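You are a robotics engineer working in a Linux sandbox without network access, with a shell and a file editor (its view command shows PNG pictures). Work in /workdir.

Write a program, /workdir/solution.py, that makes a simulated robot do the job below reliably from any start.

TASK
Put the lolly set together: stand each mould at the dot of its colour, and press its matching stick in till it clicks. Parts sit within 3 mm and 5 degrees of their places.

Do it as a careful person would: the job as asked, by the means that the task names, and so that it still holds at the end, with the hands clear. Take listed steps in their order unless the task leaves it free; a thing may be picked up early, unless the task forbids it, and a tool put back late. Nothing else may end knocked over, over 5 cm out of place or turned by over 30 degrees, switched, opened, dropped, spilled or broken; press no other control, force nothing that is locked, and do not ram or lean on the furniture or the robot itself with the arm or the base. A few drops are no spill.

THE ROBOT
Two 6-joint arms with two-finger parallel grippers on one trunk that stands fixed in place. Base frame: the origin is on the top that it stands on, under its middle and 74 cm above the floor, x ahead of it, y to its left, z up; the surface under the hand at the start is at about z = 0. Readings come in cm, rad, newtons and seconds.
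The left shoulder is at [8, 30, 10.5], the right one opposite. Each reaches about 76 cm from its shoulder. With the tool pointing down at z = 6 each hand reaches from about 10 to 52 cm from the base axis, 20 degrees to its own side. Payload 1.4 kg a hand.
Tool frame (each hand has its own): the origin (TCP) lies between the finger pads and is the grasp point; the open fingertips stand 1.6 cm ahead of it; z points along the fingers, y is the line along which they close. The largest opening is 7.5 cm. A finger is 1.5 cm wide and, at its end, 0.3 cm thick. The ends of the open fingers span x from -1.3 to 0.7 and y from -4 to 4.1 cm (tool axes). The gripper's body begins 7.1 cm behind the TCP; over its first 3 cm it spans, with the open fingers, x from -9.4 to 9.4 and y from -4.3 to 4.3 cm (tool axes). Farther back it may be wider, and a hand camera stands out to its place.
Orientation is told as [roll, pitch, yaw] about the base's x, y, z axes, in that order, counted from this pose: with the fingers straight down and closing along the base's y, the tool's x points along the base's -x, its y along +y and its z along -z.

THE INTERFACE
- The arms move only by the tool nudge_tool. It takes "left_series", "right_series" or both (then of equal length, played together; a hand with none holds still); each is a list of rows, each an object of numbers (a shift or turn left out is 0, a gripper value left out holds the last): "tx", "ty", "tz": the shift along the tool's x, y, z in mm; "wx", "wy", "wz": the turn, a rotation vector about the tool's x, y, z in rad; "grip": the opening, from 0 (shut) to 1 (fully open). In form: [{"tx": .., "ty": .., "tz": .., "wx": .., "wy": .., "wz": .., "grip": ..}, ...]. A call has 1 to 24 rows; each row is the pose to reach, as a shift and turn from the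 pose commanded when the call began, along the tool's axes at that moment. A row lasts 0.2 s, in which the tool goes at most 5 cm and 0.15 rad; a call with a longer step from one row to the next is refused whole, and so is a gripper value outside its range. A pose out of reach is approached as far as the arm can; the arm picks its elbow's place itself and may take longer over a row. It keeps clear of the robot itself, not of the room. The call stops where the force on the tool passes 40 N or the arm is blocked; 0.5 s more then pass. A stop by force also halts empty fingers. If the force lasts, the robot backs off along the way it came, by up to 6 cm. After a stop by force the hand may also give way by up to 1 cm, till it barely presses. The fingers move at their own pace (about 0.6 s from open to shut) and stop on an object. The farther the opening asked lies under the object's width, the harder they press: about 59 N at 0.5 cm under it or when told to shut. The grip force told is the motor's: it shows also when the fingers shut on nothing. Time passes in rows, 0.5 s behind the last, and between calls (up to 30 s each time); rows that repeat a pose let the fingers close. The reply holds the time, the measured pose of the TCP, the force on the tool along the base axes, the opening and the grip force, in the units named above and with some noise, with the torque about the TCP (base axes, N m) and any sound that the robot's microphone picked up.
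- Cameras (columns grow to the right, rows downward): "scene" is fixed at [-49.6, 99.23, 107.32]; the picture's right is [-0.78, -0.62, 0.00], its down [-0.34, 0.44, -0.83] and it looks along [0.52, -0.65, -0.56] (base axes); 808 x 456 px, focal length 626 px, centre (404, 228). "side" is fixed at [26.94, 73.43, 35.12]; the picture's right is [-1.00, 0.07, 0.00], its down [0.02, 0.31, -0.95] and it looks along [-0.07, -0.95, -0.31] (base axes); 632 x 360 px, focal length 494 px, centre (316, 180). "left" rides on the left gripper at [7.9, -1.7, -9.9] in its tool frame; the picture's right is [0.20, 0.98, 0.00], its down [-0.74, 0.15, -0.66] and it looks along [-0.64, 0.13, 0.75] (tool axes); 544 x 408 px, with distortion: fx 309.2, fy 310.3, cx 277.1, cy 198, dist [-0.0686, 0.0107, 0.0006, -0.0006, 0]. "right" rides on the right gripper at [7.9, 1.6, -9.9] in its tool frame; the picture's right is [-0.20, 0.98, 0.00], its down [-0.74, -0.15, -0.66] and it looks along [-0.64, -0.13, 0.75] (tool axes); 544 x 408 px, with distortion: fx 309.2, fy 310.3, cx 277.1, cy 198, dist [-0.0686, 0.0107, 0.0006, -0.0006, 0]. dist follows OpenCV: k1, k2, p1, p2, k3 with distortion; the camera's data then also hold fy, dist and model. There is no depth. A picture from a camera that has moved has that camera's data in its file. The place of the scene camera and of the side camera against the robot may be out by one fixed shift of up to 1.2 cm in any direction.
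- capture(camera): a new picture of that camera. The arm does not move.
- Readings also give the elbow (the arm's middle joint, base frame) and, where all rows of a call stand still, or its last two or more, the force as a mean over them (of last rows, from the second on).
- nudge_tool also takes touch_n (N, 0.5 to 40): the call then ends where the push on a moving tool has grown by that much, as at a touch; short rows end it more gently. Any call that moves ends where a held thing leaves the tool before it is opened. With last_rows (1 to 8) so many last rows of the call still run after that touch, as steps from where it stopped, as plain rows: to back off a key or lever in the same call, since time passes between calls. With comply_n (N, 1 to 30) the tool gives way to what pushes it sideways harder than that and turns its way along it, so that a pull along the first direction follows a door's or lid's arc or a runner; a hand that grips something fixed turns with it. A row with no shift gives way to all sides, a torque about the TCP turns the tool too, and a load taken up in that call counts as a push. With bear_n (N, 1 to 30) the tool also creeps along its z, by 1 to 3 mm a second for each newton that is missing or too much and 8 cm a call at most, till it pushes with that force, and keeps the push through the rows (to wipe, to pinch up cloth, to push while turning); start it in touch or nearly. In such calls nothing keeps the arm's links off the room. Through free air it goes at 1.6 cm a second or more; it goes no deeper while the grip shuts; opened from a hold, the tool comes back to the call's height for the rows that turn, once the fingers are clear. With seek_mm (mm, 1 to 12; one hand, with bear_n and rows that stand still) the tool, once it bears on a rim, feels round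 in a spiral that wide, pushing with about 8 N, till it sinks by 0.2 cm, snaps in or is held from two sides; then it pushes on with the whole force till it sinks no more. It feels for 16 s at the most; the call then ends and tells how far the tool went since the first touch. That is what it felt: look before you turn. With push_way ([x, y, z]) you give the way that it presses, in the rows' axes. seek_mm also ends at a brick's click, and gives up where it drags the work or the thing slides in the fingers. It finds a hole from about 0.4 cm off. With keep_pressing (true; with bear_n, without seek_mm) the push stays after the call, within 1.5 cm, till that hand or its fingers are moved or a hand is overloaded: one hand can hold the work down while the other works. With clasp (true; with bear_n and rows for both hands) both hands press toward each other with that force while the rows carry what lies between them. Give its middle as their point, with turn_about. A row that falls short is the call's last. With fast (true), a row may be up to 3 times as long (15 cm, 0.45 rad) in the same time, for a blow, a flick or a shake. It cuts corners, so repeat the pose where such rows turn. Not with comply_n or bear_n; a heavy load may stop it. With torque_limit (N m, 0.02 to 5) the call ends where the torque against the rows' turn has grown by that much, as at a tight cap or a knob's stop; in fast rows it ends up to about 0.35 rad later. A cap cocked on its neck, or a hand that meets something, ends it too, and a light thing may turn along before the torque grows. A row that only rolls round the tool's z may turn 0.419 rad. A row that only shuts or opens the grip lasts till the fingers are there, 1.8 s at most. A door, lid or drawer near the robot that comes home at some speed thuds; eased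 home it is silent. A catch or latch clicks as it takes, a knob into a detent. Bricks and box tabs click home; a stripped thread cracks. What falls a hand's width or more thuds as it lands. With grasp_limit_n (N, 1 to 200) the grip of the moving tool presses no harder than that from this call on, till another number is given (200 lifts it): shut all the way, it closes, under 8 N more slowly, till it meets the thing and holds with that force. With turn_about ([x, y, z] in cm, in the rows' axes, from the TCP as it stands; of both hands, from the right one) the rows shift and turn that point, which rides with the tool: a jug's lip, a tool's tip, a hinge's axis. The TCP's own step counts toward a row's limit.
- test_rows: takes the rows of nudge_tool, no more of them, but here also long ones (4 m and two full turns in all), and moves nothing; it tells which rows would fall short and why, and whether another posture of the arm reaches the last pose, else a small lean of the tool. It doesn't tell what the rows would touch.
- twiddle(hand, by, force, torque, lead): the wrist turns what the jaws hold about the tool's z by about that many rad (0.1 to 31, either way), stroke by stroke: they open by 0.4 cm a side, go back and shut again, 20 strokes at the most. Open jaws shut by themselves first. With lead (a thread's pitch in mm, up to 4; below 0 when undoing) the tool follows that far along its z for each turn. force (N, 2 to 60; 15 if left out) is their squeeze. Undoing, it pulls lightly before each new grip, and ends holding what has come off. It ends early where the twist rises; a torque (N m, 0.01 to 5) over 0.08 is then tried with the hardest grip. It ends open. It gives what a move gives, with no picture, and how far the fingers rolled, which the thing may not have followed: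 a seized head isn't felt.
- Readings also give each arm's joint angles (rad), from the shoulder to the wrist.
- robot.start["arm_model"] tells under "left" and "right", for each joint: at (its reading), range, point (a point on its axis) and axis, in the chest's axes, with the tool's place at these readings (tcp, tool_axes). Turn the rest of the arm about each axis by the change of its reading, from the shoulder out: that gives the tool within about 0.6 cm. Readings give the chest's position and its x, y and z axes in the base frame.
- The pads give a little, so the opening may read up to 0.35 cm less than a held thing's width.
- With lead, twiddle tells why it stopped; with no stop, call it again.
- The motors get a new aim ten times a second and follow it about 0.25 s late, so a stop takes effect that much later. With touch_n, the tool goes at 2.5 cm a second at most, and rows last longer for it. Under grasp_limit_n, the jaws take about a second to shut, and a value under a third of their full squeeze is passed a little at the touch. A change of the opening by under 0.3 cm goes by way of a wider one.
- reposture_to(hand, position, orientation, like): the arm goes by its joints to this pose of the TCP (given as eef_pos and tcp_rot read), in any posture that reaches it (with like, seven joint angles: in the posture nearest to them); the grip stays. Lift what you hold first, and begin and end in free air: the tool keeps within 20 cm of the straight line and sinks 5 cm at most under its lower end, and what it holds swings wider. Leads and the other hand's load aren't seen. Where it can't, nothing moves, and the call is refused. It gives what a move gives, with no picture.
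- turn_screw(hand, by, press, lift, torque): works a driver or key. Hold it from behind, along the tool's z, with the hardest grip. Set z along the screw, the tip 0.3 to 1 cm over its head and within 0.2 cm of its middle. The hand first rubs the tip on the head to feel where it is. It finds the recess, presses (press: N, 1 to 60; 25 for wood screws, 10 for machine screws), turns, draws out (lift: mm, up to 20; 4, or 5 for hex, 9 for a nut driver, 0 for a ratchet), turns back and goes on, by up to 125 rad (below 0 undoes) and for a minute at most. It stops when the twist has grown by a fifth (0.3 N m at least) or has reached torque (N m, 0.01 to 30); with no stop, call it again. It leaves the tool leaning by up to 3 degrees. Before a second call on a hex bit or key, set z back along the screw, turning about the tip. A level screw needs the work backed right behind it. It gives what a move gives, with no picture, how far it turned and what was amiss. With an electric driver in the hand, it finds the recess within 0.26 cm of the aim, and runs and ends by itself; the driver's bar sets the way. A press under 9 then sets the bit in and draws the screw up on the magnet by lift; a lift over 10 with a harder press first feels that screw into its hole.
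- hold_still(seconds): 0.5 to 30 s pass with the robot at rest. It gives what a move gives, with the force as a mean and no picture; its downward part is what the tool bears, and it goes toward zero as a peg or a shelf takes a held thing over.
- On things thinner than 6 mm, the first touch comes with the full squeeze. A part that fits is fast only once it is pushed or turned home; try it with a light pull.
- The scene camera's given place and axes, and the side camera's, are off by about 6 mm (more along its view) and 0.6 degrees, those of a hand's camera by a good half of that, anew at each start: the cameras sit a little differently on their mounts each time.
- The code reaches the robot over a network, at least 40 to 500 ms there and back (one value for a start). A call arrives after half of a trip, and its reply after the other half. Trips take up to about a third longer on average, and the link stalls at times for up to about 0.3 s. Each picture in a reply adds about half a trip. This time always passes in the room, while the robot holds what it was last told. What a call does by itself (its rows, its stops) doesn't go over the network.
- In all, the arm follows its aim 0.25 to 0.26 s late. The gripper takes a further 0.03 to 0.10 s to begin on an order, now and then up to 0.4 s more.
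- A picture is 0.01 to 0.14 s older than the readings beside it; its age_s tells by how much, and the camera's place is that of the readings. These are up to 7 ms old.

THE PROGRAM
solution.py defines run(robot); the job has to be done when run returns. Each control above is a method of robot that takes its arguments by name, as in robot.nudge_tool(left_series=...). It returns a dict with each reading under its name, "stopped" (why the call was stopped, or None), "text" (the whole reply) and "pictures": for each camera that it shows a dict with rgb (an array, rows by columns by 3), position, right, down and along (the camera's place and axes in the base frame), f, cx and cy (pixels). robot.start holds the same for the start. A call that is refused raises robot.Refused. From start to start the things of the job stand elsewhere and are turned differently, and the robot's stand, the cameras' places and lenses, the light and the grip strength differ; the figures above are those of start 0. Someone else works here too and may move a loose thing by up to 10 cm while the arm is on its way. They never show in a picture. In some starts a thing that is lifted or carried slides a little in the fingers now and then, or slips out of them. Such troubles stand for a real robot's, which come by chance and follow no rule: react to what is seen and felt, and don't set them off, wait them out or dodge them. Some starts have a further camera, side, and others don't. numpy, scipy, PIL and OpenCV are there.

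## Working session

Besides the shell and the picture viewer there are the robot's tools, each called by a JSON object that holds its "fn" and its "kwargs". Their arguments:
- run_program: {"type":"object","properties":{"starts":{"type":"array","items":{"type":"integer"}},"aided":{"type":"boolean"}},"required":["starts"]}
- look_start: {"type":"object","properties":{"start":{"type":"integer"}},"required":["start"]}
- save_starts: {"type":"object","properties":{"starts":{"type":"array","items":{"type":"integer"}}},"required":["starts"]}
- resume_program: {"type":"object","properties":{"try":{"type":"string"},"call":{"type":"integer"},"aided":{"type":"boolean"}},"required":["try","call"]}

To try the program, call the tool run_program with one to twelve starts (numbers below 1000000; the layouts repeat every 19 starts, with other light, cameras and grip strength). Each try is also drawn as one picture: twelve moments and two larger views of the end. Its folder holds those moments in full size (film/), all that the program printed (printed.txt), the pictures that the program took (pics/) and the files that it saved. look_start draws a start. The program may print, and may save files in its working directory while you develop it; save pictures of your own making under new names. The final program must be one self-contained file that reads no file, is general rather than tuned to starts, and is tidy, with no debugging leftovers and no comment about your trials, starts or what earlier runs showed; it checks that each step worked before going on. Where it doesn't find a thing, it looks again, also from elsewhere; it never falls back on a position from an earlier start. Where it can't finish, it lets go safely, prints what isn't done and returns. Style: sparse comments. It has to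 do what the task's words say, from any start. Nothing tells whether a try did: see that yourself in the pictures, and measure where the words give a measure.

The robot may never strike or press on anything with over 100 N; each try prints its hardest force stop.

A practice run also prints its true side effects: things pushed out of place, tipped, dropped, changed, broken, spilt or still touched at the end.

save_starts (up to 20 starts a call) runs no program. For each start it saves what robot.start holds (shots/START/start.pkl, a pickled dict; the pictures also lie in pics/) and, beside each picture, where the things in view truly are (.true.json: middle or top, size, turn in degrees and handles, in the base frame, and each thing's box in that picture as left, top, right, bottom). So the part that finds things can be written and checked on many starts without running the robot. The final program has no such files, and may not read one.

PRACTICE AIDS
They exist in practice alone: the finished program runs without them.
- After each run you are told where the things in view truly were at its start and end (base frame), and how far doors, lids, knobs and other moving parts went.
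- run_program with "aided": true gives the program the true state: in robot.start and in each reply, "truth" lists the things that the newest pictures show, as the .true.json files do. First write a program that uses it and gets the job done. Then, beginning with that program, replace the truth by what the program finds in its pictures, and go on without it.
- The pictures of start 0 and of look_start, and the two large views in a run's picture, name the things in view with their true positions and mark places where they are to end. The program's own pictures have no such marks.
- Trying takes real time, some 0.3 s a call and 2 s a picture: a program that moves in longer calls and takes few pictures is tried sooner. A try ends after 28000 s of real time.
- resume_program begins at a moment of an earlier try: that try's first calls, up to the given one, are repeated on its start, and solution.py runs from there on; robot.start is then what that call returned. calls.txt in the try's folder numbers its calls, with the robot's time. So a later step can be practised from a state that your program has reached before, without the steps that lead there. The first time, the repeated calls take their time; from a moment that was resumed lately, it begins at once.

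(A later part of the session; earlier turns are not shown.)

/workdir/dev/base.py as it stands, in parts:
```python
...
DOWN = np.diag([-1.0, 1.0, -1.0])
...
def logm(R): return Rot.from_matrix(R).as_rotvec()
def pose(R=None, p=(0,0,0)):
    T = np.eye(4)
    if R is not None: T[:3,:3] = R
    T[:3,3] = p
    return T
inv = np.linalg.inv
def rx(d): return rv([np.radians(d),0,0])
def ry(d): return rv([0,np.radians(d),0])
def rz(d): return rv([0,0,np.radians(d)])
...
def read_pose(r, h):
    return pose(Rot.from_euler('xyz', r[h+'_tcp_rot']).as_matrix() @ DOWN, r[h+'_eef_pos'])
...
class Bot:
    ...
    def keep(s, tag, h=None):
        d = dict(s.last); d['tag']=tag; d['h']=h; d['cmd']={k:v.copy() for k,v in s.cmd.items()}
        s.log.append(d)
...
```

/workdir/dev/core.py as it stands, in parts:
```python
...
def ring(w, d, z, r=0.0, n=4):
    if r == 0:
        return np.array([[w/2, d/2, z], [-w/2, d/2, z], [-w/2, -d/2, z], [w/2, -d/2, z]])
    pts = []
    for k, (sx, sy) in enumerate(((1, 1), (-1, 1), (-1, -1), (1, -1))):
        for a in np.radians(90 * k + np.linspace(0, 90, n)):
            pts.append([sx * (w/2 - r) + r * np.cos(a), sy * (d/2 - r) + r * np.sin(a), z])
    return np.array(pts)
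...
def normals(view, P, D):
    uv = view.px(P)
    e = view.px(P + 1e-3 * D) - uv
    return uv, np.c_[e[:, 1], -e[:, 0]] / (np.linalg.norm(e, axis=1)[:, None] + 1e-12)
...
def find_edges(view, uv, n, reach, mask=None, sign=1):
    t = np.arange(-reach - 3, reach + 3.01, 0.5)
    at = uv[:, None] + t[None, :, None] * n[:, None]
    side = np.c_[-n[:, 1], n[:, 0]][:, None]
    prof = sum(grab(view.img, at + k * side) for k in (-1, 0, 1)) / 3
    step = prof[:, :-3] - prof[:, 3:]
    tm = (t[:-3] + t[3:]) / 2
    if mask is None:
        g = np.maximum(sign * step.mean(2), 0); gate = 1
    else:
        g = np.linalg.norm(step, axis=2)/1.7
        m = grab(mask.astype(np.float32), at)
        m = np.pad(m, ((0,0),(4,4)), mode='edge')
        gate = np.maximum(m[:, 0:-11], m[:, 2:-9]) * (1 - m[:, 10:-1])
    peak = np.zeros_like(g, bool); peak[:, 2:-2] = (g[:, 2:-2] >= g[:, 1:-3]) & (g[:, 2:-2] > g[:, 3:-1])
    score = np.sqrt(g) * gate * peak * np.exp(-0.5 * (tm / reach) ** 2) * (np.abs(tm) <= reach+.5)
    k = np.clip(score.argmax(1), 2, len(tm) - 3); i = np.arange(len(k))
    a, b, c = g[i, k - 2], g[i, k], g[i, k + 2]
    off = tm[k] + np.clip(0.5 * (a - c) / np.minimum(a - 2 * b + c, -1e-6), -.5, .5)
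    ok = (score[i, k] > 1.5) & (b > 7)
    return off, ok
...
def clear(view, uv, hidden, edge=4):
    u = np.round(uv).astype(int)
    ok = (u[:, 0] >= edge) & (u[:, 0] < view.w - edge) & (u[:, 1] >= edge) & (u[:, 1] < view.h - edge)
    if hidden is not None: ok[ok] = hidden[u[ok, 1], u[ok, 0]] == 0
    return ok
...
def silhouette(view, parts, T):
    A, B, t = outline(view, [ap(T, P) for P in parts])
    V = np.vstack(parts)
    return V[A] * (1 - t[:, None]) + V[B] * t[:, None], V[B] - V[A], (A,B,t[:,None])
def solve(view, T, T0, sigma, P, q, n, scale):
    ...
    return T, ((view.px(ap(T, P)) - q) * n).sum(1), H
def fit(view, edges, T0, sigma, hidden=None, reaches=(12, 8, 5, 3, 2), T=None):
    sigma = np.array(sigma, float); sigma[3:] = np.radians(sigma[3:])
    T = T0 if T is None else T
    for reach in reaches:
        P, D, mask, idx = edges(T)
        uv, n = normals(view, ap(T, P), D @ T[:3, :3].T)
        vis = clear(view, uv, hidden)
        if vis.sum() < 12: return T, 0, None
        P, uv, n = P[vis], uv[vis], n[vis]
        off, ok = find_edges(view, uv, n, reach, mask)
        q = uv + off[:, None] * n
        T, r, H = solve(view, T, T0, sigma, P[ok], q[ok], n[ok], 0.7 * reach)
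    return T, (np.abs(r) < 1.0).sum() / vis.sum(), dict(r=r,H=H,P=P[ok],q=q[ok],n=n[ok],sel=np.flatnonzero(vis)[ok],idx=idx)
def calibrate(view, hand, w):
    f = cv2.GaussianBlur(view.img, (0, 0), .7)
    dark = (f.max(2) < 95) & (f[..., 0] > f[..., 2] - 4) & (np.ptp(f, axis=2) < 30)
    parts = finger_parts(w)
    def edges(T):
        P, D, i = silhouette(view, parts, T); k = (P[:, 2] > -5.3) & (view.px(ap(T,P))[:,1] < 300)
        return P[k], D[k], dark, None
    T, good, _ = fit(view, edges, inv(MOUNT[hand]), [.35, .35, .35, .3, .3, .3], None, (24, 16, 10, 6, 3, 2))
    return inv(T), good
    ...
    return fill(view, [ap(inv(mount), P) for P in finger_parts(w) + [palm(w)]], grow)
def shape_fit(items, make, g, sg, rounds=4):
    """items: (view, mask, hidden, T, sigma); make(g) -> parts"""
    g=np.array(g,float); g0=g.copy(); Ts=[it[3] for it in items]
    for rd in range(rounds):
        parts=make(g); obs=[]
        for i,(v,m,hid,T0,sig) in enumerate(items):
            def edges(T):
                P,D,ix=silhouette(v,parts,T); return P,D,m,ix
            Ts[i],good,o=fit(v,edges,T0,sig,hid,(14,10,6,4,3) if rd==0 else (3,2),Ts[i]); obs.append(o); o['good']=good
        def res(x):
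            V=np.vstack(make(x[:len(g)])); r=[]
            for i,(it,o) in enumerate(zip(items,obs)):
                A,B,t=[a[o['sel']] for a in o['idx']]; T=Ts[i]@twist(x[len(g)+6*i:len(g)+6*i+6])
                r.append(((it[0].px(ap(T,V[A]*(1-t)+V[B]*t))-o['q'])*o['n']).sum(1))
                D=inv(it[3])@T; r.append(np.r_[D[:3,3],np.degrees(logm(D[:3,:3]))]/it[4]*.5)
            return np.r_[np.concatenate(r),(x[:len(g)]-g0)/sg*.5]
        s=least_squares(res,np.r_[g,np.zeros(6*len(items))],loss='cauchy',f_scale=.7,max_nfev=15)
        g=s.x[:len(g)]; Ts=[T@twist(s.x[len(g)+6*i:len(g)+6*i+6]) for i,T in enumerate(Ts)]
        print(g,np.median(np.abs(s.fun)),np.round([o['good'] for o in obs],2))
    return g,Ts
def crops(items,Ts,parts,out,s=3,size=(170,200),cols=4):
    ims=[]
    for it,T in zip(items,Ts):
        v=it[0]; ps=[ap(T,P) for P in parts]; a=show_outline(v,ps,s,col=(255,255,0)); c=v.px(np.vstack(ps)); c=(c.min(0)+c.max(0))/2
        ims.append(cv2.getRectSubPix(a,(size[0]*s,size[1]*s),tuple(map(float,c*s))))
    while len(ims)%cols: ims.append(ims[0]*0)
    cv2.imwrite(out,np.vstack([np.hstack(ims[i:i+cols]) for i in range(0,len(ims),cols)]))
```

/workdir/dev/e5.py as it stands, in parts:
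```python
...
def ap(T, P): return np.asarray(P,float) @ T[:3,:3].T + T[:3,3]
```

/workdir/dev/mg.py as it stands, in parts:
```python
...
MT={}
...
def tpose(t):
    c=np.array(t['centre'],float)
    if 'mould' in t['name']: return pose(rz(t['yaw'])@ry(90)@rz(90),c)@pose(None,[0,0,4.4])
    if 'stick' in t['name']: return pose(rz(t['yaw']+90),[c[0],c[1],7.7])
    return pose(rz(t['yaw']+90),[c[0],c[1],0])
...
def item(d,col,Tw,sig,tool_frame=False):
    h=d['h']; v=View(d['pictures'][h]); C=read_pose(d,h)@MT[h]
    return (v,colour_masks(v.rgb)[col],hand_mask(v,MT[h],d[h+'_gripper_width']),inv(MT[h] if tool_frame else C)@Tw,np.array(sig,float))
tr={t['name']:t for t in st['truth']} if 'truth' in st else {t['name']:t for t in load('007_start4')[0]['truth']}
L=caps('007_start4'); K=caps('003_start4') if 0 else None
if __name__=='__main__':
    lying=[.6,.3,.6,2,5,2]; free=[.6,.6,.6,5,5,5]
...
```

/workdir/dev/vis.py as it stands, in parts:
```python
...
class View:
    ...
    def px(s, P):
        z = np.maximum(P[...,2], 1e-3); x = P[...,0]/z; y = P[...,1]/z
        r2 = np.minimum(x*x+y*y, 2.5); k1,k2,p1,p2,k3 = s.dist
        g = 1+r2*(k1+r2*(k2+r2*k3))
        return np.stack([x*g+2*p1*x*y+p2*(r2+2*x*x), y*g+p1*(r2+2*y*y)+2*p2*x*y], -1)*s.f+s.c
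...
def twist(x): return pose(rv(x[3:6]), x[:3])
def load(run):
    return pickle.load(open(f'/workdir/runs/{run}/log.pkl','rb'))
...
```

View /workdir/v/a.png

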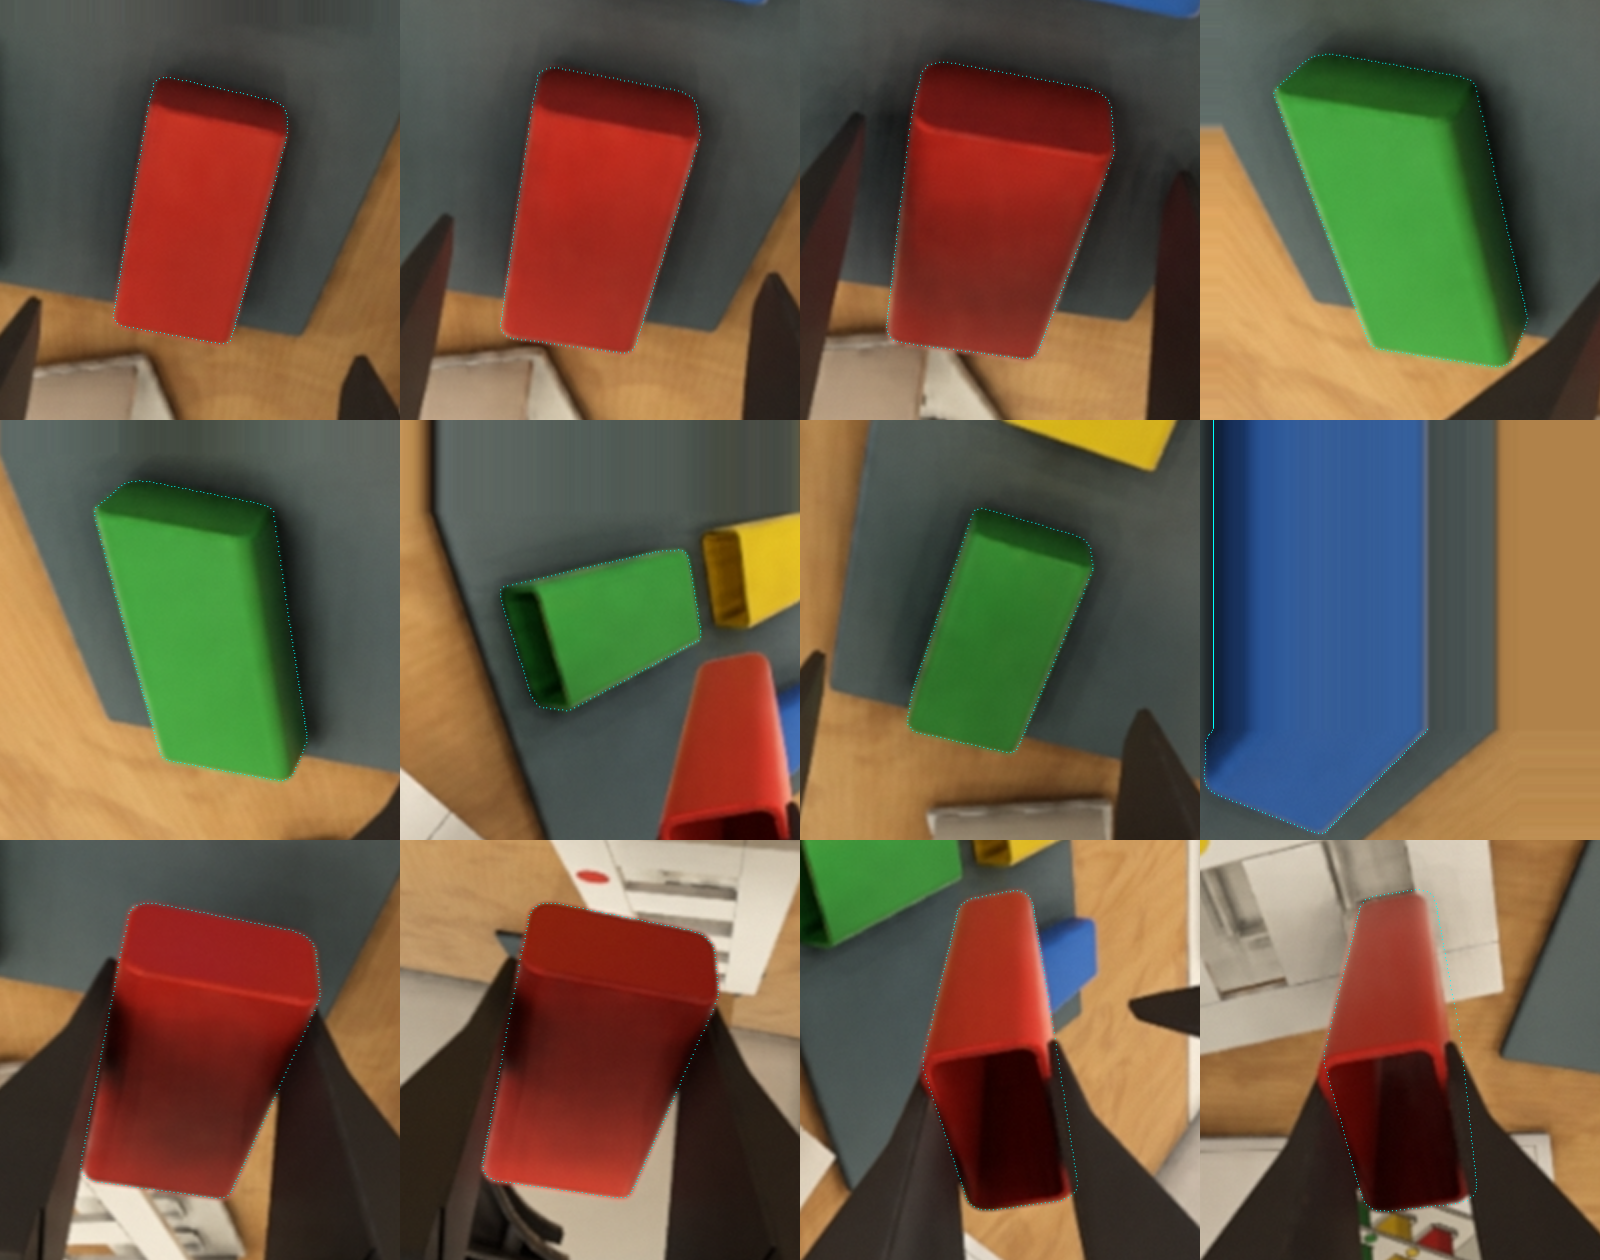

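```bash
cd /workdir/dev; python3 - <<'EOF'
s=open('core.py').read()
s=s.replace("g = np.maximum(sign * step.mean(2), 0); gate = 1","g = np.linalg.norm(step, axis=2)/1.7 * (step.sum(2) > 0); gate = 1")
a=s.index("def fit("); b=s.index("def calibrate(")
s=s[:a]+'''def fit(view, edges, T0, sigma, hidden=None, reaches=(12, 8, 5, 3, 2), T=None):
    sigma = np.array(sigma, float); sigma[3:] = np.radians(sigma[3:])
    T = T0 if T is None else T
    for reach in reaches:
        found, seen, sel = [], 0, []
        for P, D, mask, ix in edges(T):
            uv, n = normals(view, ap(T, P), D @ T[:3, :3].T)
            vis = clear(view, uv, hidden)
            seen += vis.sum()
            if vis.any():
                off, ok = find_edges(view, uv[vis], n[vis], reach, mask)
                found.append(np.c_[P[vis], uv[vis] + off[:, None] * n[vis], n[vis]][ok])
                sel.append((ix, np.flatnonzero(vis)[ok]))
        if seen < 12: return T, 0, None
        F = np.vstack(found)
        T, r, H = solve(view, T, T0, sigma, F[:, :3], F[:, 3:5], F[:, 5:], 0.7 * reach)
    return T, (np.abs(r) < 1.0).sum() / seen, dict(r=r,H=H,P=F[:,:3],q=F[:,3:5],n=F[:,5:],sel=sel)
'''+s[b:]
s=s.replace("return P[k], D[k], dark, None","return [(P[k], D[k], dark, None)]")
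a=s.index("def shape_fit("); b=s.index("def crops(")
s=s[:a]+'''def loop(R, gap=0.15):
    E = np.roll(R, -1, 0) - R; A=[];S=[]
    for i,e in enumerate(E):
        n=max(1,int(round(np.linalg.norm(e)/gap))); A+=[i]*n; S+=list((np.arange(n)+.5)/n)
    A=np.array(A); return A,(A+1)%len(R),np.array(S)[:,None]
def shape_fit(items, make, g, sg, rounds=4, first=(14,10,6,4,3)):
    """items: (view, mask, hidden, T, sigma); make(g,v,m,T) -> groups with ix=function of g giving all points"""
    g=np.array(g,float); g0=g.copy(); Ts=[it[3] for it in items]
    for rd in range(rounds):
        obs=[]
        for i,(v,m,hid,T0,sig) in enumerate(items):
            Ts[i],good,o=fit(v,lambda T:make(g,v,m,T),T0,sig,hid,first if rd==0 else (3,2),Ts[i]); obs.append(o); o['good']=good
        def pts(gg,o): return np.vstack([f(gg)[k] for f,k in o['sel']])
        base=[pts(g,o) for o in obs]; dP=[np.stack([(pts(g+1e-3*e,o)-b)/1e-3 for e in np.eye(len(g))],-1) for o,b in zip(obs,base)]
        def res(x):
            r=[]
            for i,(it,o) in enumerate(zip(items,obs)):
                T=Ts[i]@twist(x[len(g)+6*i:len(g)+6*i+6]); P=base[i]+dP[i]@(x[:len(g)]-g)
                e=((it[0].px(ap(T,P))-o['q'])*o['n']).sum(1); r.append(np.sign(e)*.7*np.sqrt(np.log1p((e/.7)**2)))
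                D=inv(it[3])@T; r.append(np.r_[D[:3,3],np.degrees(logm(D[:3,:3]))]/it[4]*1.)
            return np.r_[np.concatenate(r),(x[:len(g)]-g0)/sg*1.]
        s=least_squares(res,np.r_[g,np.zeros(6*len(items))],max_nfev=8)
        g=s.x[:len(g)]; Ts=[T@twist(s.x[len(g)+6*i:len(g)+6*i+6]) for i,T in enumerate(Ts)]
        print(g,round(np.median(np.abs(s.fun)),3),np.round([o['good'] for o in obs],2))
    return g,Ts,obs
def sil_group(shape,g,v,m,T):
    P,D,(A,B,t)=silhouette(v,shape(g),T)
    def f(gg): V=np.vstack(shape(gg)); return V[A]*(1-t)+V[B]*t
    return P,D,m,f
def loop_group(shape,g,keep=None,gap=.15):
    R=shape(g); A,B,t=loop(R,gap); P=R[A]*(1-t)+R[B]*t; D=R[B]-R[A]
    if keep is not None: k=keep(P,D); A,B,t,P,D=A[k],B[k],t[k],P[k],D[k]
    def f(gg): V=shape(gg); return V[A]*(1-t)+V[B]*t
    return P,D,None,f
def show_obs(items,Ts,obs,out,s=2,size=(200,210),cols=4):
    ims=[]
    for it,T,o in zip(items,Ts,obs):
        v=it[0]; a=cv2.resize(v.rgb[...,::-1], None, fx=s, fy=s, interpolation=cv2.INTER_CUBIC); uv=v.px(ap(T,o['P']))
        for u,r in zip((uv+.5)*s-.5,o['r']): cv2.circle(a,(int(round(u[0])),int(round(u[1]))),1 if abs(r)>.6 else 0,(255,255,0) if abs(r)<.6 else (255,0,255),-1)
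        c=(uv.min(0)+uv.max(0))/2 if size else (v.w/2,v.h/2)
        ims.append(cv2.getRectSubPix(a,(int(size[0]*s),int(size[1]*s)),tuple(map(float,c*s))) if size else a)
    while len(ims)%cols: ims.append(ims[0]*0)
    cv2.imwrite(out,np.vstack([np.hstack(ims[i:i+cols]) for i in range(0,len(ims),cols)]))
'''
open('core.py','w').write(s)
EOF
python3 - <<'EOF'
s=open('/workdir/dev/mg.py').read()
s=s[:s.index("if __name__")]+'''
cur={}; K=[]
for d in load('003_start4'):
    cur={**cur,**d}
    if d['tag']=='cap' and d['h']!='scene': K.append(cur)
if __name__=='__main__':
    lying=[.6,.3,.6,2,5,2]; free=[.6,.6,.6,5,5,5]; held=[.6,.05,.6,.7,5,.7]
    items=[item(L[i],c,tpose(tr[c+' lolly mould']),lying) for i,c in ((0,'red'),(2,'red'),(1,'green'),(15,'green'),(11,'green'))]
    items+=[item(K[i],c,tpose(tr[c+' lolly mould']),lying) for i,c in ((10,'red'),(2,'green'))]
    Lt=pose(rx(-90) @ rz(-90)@ry(-13)@DOWN, [0,1.1,-7.2])
    items+=[item(L[i],'red',inv(Lt),free,True) for i in (4,)]
    items+=[item(L[i],'red',inv(pose(DOWN,[-.5,0,0])),held,True) for i in (15,17,19)]
    items+=[item(L[16],'red',read_pose(L[16],'right')@inv(pose(DOWN,[-.5,0,0])),free)]
    shape=lambda g:[np.vstack([ring(4.8,2.6,0,g[2]),ring(g[0],g[1],-8.8,g[3])])]
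    def make(g,v,m,T):
        c=inv(T)[:3,3]; out=[sil_group(shape,g,v,m,T)]
        if c[2]>1: out.append(loop_group(lambda g:ring(4.8-2*g[4],2.6-2*g[4],0,max(g[2]-g[4],.05)),g,lambda P,D:(np.cross(D,[0,0,1])*(c-P)).sum(1)>0.2*np.linalg.norm(D,axis=1)*np.linalg.norm(c),.1))
        return out
    g,Ts,obs=shape_fit(items,make,[4.1,2.2,.4,.4,.15],np.array([.3,.3,.2,.2,.1]))
    show_obs(items,Ts,obs,'../v/a.png')
    for i in (8,9,10): X=inv(MT['right']@Ts[i]); print(X[:3,3],np.degrees(logm(X[:3,:3]@DOWN)))
'''
open('/workdir/dev/mg.py','w').write(s)
EOF
python3 mg.py
cat > sg.py <<'EOF'
from mg import *
def make(g,v,m,T):
    c=inv(T)[:3,3]
    out=[loop_group(lambda g:ring(g[0],g[1],6.3)[::-1],g,gap=.4)]
    for k in range(4):
        out.append(loop_group(lambda g,k=k:ring(g[3],g[4],6.3)+[0,(k-1.5)*g[2],0],g,gap=.25))
        a=np.radians(np.arange(0,360,18))
        out.append(loop_group(lambda g,k=k:np.c_[g[6]*np.cos(a)-g[5],g[6]*np.sin(a)+(k-1.5)*g[2],6.3+0*a],g,gap=1))
    if c[0]<-5.5: out.append(loop_group(lambda g:ring(10,23.6,g[7])[::-1],g,lambda P,D:P[:,0]<-4.99,gap=.4))
    return out
S=tpose(tr['lolly stand'])
items=[item(K[i],'red',S,[.5,.5,.5,2,2,2]) for i in (0,1,2,3,4)]+[item(L[i],'red',S,[.5,.5,.5,2,2,2]) for i in (7,)]
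g,Ts,obs=shape_fit(items,make,[9,23.2,5.2,4.65,2.6,3.5,.65,.4],np.array([.3,.3,.003,.2,.2,.2,.2,.2]),first=(10,8,6,4,3))
show_obs(items,Ts,obs,'../v/b.png',1.5,None,2)
EOF
python3 sg.py
```

```text
left [  8.301  -1.703 -10.674] 0.8701923076923077
right [  7.943   1.838 -10.214] 0.8847926267281107
left [  8.301  -1.703 -10.674] 0.8701923076923077
right [  7.943   1.838 -10.214] 0.8847926267281107
[ 8.977 23.381  5.201  4.741  2.624  3.477  0.688  0.733] 0.148 [0.89 0.85 0.75 0.91 0.73 0.92]
[ 8.977 23.383  5.2    4.743  2.625  3.479  0.688  0.83 ] 0.158 [0.97 0.99 0.88 0.98 0.91 0.98]
[ 8.977 23.382  5.2    4.744  2.625  3.479  0.688  0.83 ] 0.158 [0.97 1.   0.88 0.97 0.9  0.98]
[ 8.977 23.383  5.2    4.744  2.625  3.479  0.688  0.83 ] 0.158 [0.97 1.   0.88 0.97 0.9  0.98]Traceback (most recent call last):
  File "/workdir/dev/mg.py", line 35, in <module>
    g,Ts,obs=shape_fit(items,make,[4.1,2.2,.4,.4,.15],np.array([.3,.3,.2,.2,.1]))
             ~~~~~~~~~^^^^^^^^^^^^^^^^^^^^^^^^^^^^^^^^^^^^^^^^^^^^^^^^^^^^^^^^^^^
  File "/workdir/dev/core.py", line 153, in shape_fit
    Ts[i],good,o=fit(v,lambda T:make(g,v,m,T),T0,sig,hid,first if rd==0 else (3,2),Ts[i]); obs.append(o); o['good']=good
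                                                                                                          ~^^^^^^^^
TypeError: 'NoneType' object does not support item assignment
```

View /workdir/v/a.png

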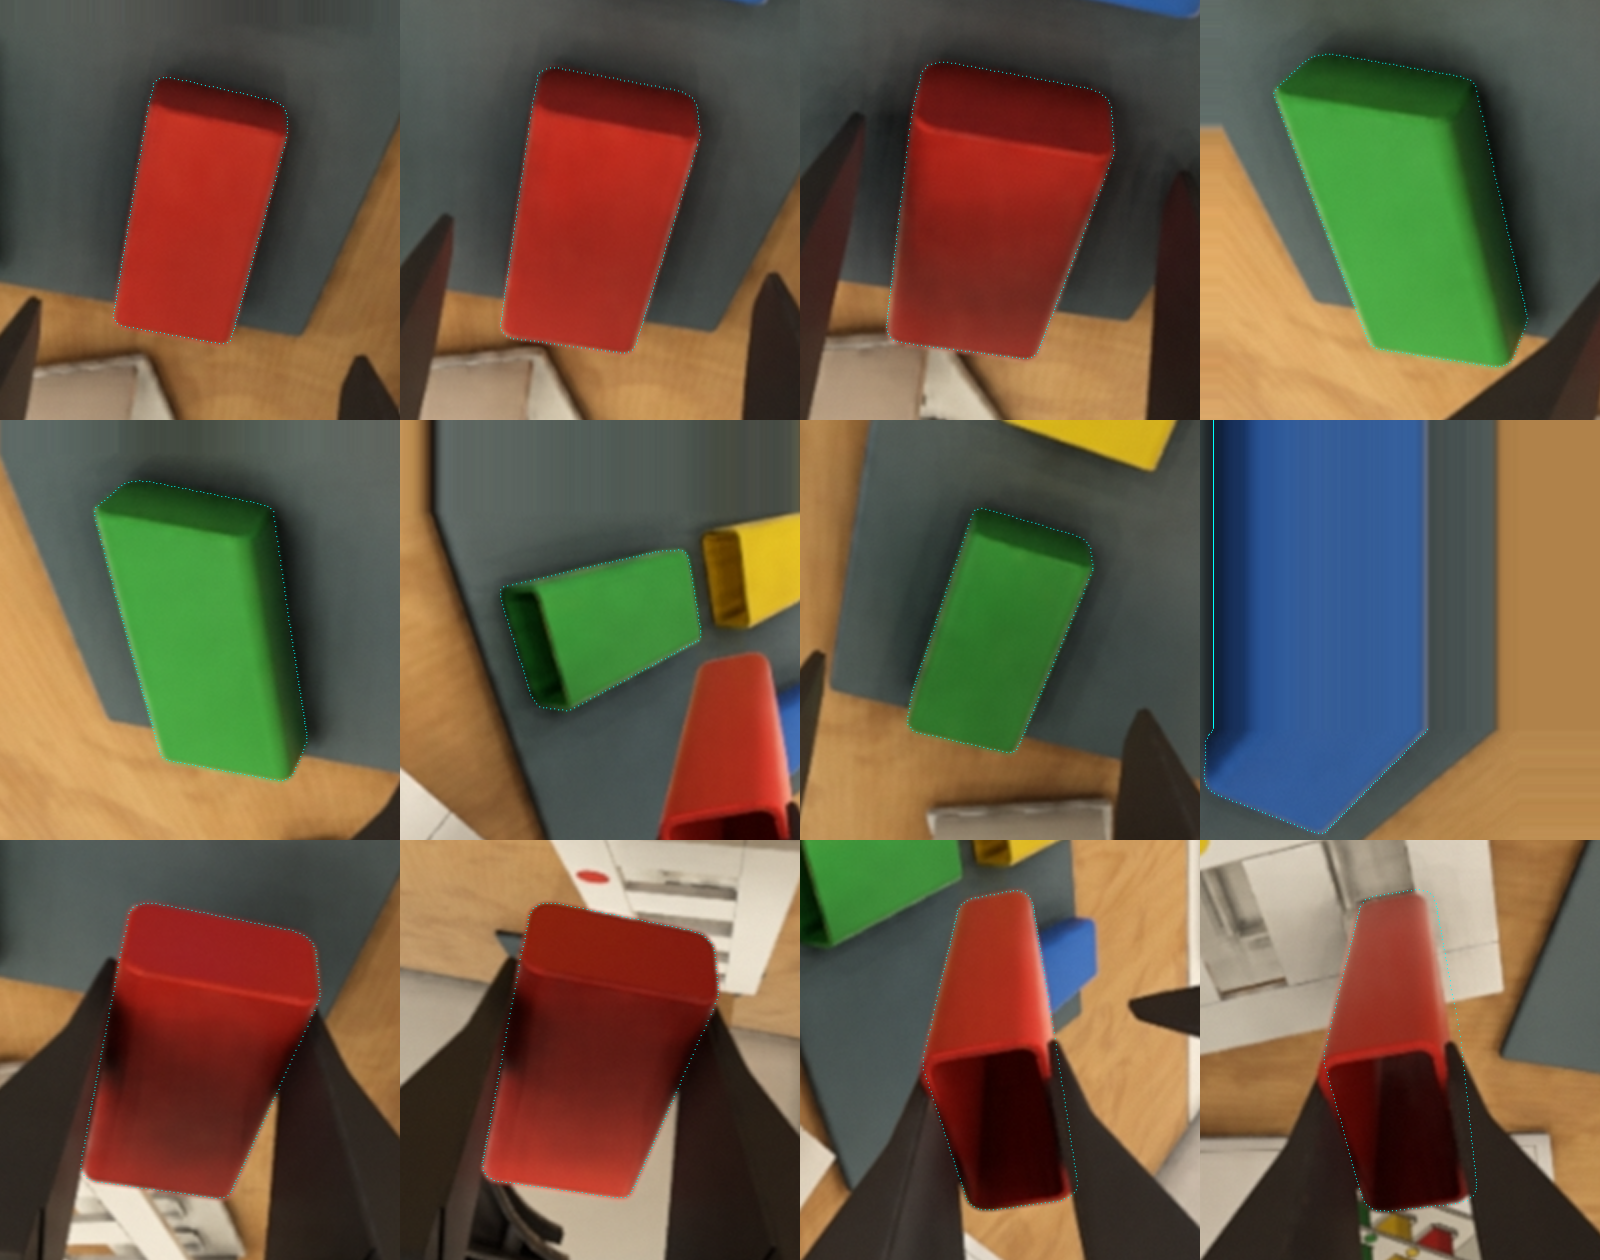

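```bash
cd /workdir; ls; ls dev runs; cat dev/base.py; cat dev/vis.py
```

```text
dev
pics
runs
shots
solution.py
start0
v
dev:
base.py
core.py
e1.py
e2.py
e3.py
e4.py
e5.py
fing.py
fing2.py
m1.py
mg.py
mont.py
sg.py
vis.py

runs:
002_start1
003_start4
004_start1
004_start2
005_start4
006_start4
007_start4
import time, pickle
import numpy as np, cv2
from scipy.spatial.transform import Rotation as Rot
np.set_printoptions(precision=3, suppress=True, linewidth=160)
DOWN = np.diag([-1.0, 1.0, -1.0])
def rv(v): return Rot.from_rotvec(np.asarray(v, float)).as_matrix()
def logm(R): return Rot.from_matrix(R).as_rotvec()
def pose(R=None, p=(0,0,0)):
    T = np.eye(4)
    if R is not None: T[:3,:3] = R
    T[:3,3] = p
    return T
inv = np.linalg.inv
def rx(d): return rv([np.radians(d),0,0])
def ry(d): return rv([0,np.radians(d),0])
def rz(d): return rv([0,0,np.radians(d)])
def tool(p, yaw=0, pitch=0, roll=0):
    return pose(rz(yaw) @ ry(pitch) @ rx(roll) @ DOWN, p)
def read_pose(r, h):
    return pose(Rot.from_euler('xyz', r[h+'_tcp_rot']).as_matrix() @ DOWN, r[h+'_eef_pos'])
def cam_pose(p):
    R = np.array([p['right'], p['down'], p['along']], float).T
    u,_,vt = np.linalg.svd(R)
    return pose(u@vt, p['position'])
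class Chain:
    def __init__(s, start, h):
        m = start['arm_model'][h]
        c = np.array(start['chest position'], float)
        s.idx = [0,1,3,4,5,6]
        s.at = np.array(m['at'])[s.idx]
        s.rng = np.array(m['range'])[s.idx]
        s.pt = np.array(m['point'])[s.idx] + c
        s.ax = np.array(m['axis'], float)[s.idx]
        s.ax /= np.linalg.norm(s.ax, axis=1)[:,None]
        u,_,vt = np.linalg.svd(np.array(m['tool_axes']).T)
        s.T0 = pose(u@vt, np.array(m['tcp'])+c)
    def fk(s, q, full=False):
        T = np.eye(4); P=[]; A=[]
        for i in range(6):
            P.append(T[:3,:3]@s.pt[i]+T[:3,3]); A.append(T[:3,:3]@s.ax[i])
            R = rv(s.ax[i]*(q[i]-s.at[i]))
            T = T @ pose(R, s.pt[i]-R@s.pt[i])
        T = T @ s.T0
        if not full: return T
        P=np.array(P); A=np.array(A)
        J = np.vstack([np.cross(A, T[:3,3]-P).T, A.T])
        return T, J, P
    def ik(s, T, q0, n=60):
        q = np.array(q0, float); W = np.array([1,1,1,20,20,20.])
        for _ in range(n):
            F,J,_ = s.fk(q, True)
            e = np.r_[T[:3,3]-F[:3,3], logm(T[:3,:3]@F[:3,:3].T)]*W
            if np.linalg.norm(e) < 1e-3: break
            J = J*W[:,None]
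            d = np.linalg.solve(J.T@J+0.5*np.eye(6), J.T@e)
            d *= min(1, 0.4/np.abs(d).max())
            q = np.clip(q+d, s.rng[:,0], s.rng[:,1])
        return q, np.linalg.norm(e)
def interp(A, B, t):
    return pose(A[:3,:3] @ rv(t*logm(A[:3,:3].T@B[:3,:3])), (1-t)*A[:3,3]+t*B[:3,3])
class Bot:
    def __init__(s, robot):
        s.r = robot; s.last = robot.start
        s.cmd = {h: read_pose(s.last, h) for h in ('left','right')}
        s.log = []
    def T(s, h): return read_pose(s.last, h)
    def q(s, h): return np.array(s.last[h+'_joint angles'])[[0,1,3,4,5,6]]
    def rows(s, h, poses, grip=None):
        out=[]
        for P in poses:
            D = inv(s.cmd[h]) @ P
            t = D[:3,3]*10; w = logm(D[:3,:3])
            r = dict(tx=t[0],ty=t[1],tz=t[2],wx=w[0],wy=w[1],wz=w[2])
            if grip is not None: r['grip']=grip
            out.append({k: float(v) for k,v in r.items()})
        return out
    def move(s, h, T, step=3.0, turn=0.12, grip=None, hold=1, **kw):
        A = s.cmd[h]
        n = int(max(1, np.ceil(np.linalg.norm(T[:3,3]-A[:3,3])/step), np.ceil(np.linalg.norm(logm(A[:3,:3].T@T[:3,:3]))/turn)))
        P = [interp(A,T,(i+1)/n) for i in range(n)] + [T]*hold
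        while P:
            c, P = P[:24], P[24:]
            s.last = s.r.nudge_tool(**{h+'_series': s.rows(h,c,grip)}, **kw)
            s.cmd[h] = c[-1]
            s.keep('move', h)
            ex=[l for l in s.last['text'].split('\n') if not l.startswith(('left_','right_','time','chest')) and 'joints allow' not in l]
            if ex: print('   ',ex)
            if s.last['stopped'] or 'out of reach' in s.last['text']:
                print('STOPPED', s.last['stopped']); s.cmd[h] = s.T(h); break
        return s.last
    def keep(s, tag, h=None):
        d = dict(s.last); d['tag']=tag; d['h']=h; d['cmd']={k:v.copy() for k,v in s.cmd.items()}
        s.log.append(d)
    def err(s, h):
        T=s.T(h); C=s.cmd[h]
        return np.r_[T[:3,3]-C[:3,3], np.degrees(logm(T[:3,:3]@C[:3,:3].T))]
    def cap(s, c, tag='cap'):
        s.last = {**s.last, **s.r.capture(camera=c)}; s.keep(tag, c)
        return s.last['pictures'][c]
    def save(s):
        pickle.dump(s.log, open('log.pkl','wb'))
BASE = {'left': np.array([6,30.]), 'right': np.array([6,-30.])}
def leaned(chain, h, T, q=None):
    d = T[:2,3]-BASE[h]; az = np.arctan2(d[1], d[0])
    ax = np.array([np.sin(az), -np.cos(az), 0])
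    for l in range(0, 70, 2):
        T2 = pose(rv(ax*np.radians(l))@T[:3,:3], T[:3,3])
        q,e = chain.ik(T2, chain.at)
        if e < 0.02 and q[3] < 1.5: return T2
    raise Exception('unreachable')
from base import *
from scipy.optimize import least_squares
from scipy.ndimage import map_coordinates
class View:
    def __init__(s, p):
        s.rgb = np.asarray(p['rgb']); s.img = s.rgb.astype(np.float32)
        s.T = cam_pose(p); s.f = np.array([p['f'], p.get('fy', p['f'])]); s.c = np.array([p['cx'], p['cy']])
        s.dist = np.array(p.get('dist', np.zeros(5)), float); s.h, s.w = s.rgb.shape[:2]
    def px(s, P):
        z = np.maximum(P[...,2], 1e-3); x = P[...,0]/z; y = P[...,1]/z
        r2 = np.minimum(x*x+y*y, 2.5); k1,k2,p1,p2,k3 = s.dist
        g = 1+r2*(k1+r2*(k2+r2*k3))
        return np.stack([x*g+2*p1*x*y+p2*(r2+2*x*x), y*g+p1*(r2+2*y*y)+2*p2*x*y], -1)*s.f+s.c
    def ray(s, uv):
        K = np.array([[s.f[0],0,s.c[0]],[0,s.f[1],s.c[1]],[0,0,1]])
        n = cv2.undistortPoints(np.asarray(uv,float).reshape(-1,1,2), K, s.dist).reshape(-1,2)
        return np.c_[n, np.ones(len(n))]
    def sample(s, uv):
        return cv2.remap(s.img, uv[...,0].astype(np.float32), uv[...,1].astype(np.float32), cv2.INTER_LINEAR, borderMode=cv2.BORDER_REPLICATE)
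def ap(T, P): return np.asarray(P,float) @ T[:3,:3].T + T[:3,3]
def twist(x): return pose(rv(x[3:6]), x[:3])
def load(run):
    return pickle.load(open(f'/workdir/runs/{run}/log.pkl','rb'))
def draw(v, lines, s=3, col=(255,0,255), img=None):
    a = img if img is not None else cv2.resize(v.rgb[...,::-1], None, fx=s, fy=s, interpolation=cv2.INTER_CUBIC)
    for L in lines:
        uv = (v.px(L)+0.5)*s-0.5
        cv2.polylines(a, [np.round(uv*16).astype(np.int32)], False, col, 1, cv2.LINE_AA, 4)
    return a
```

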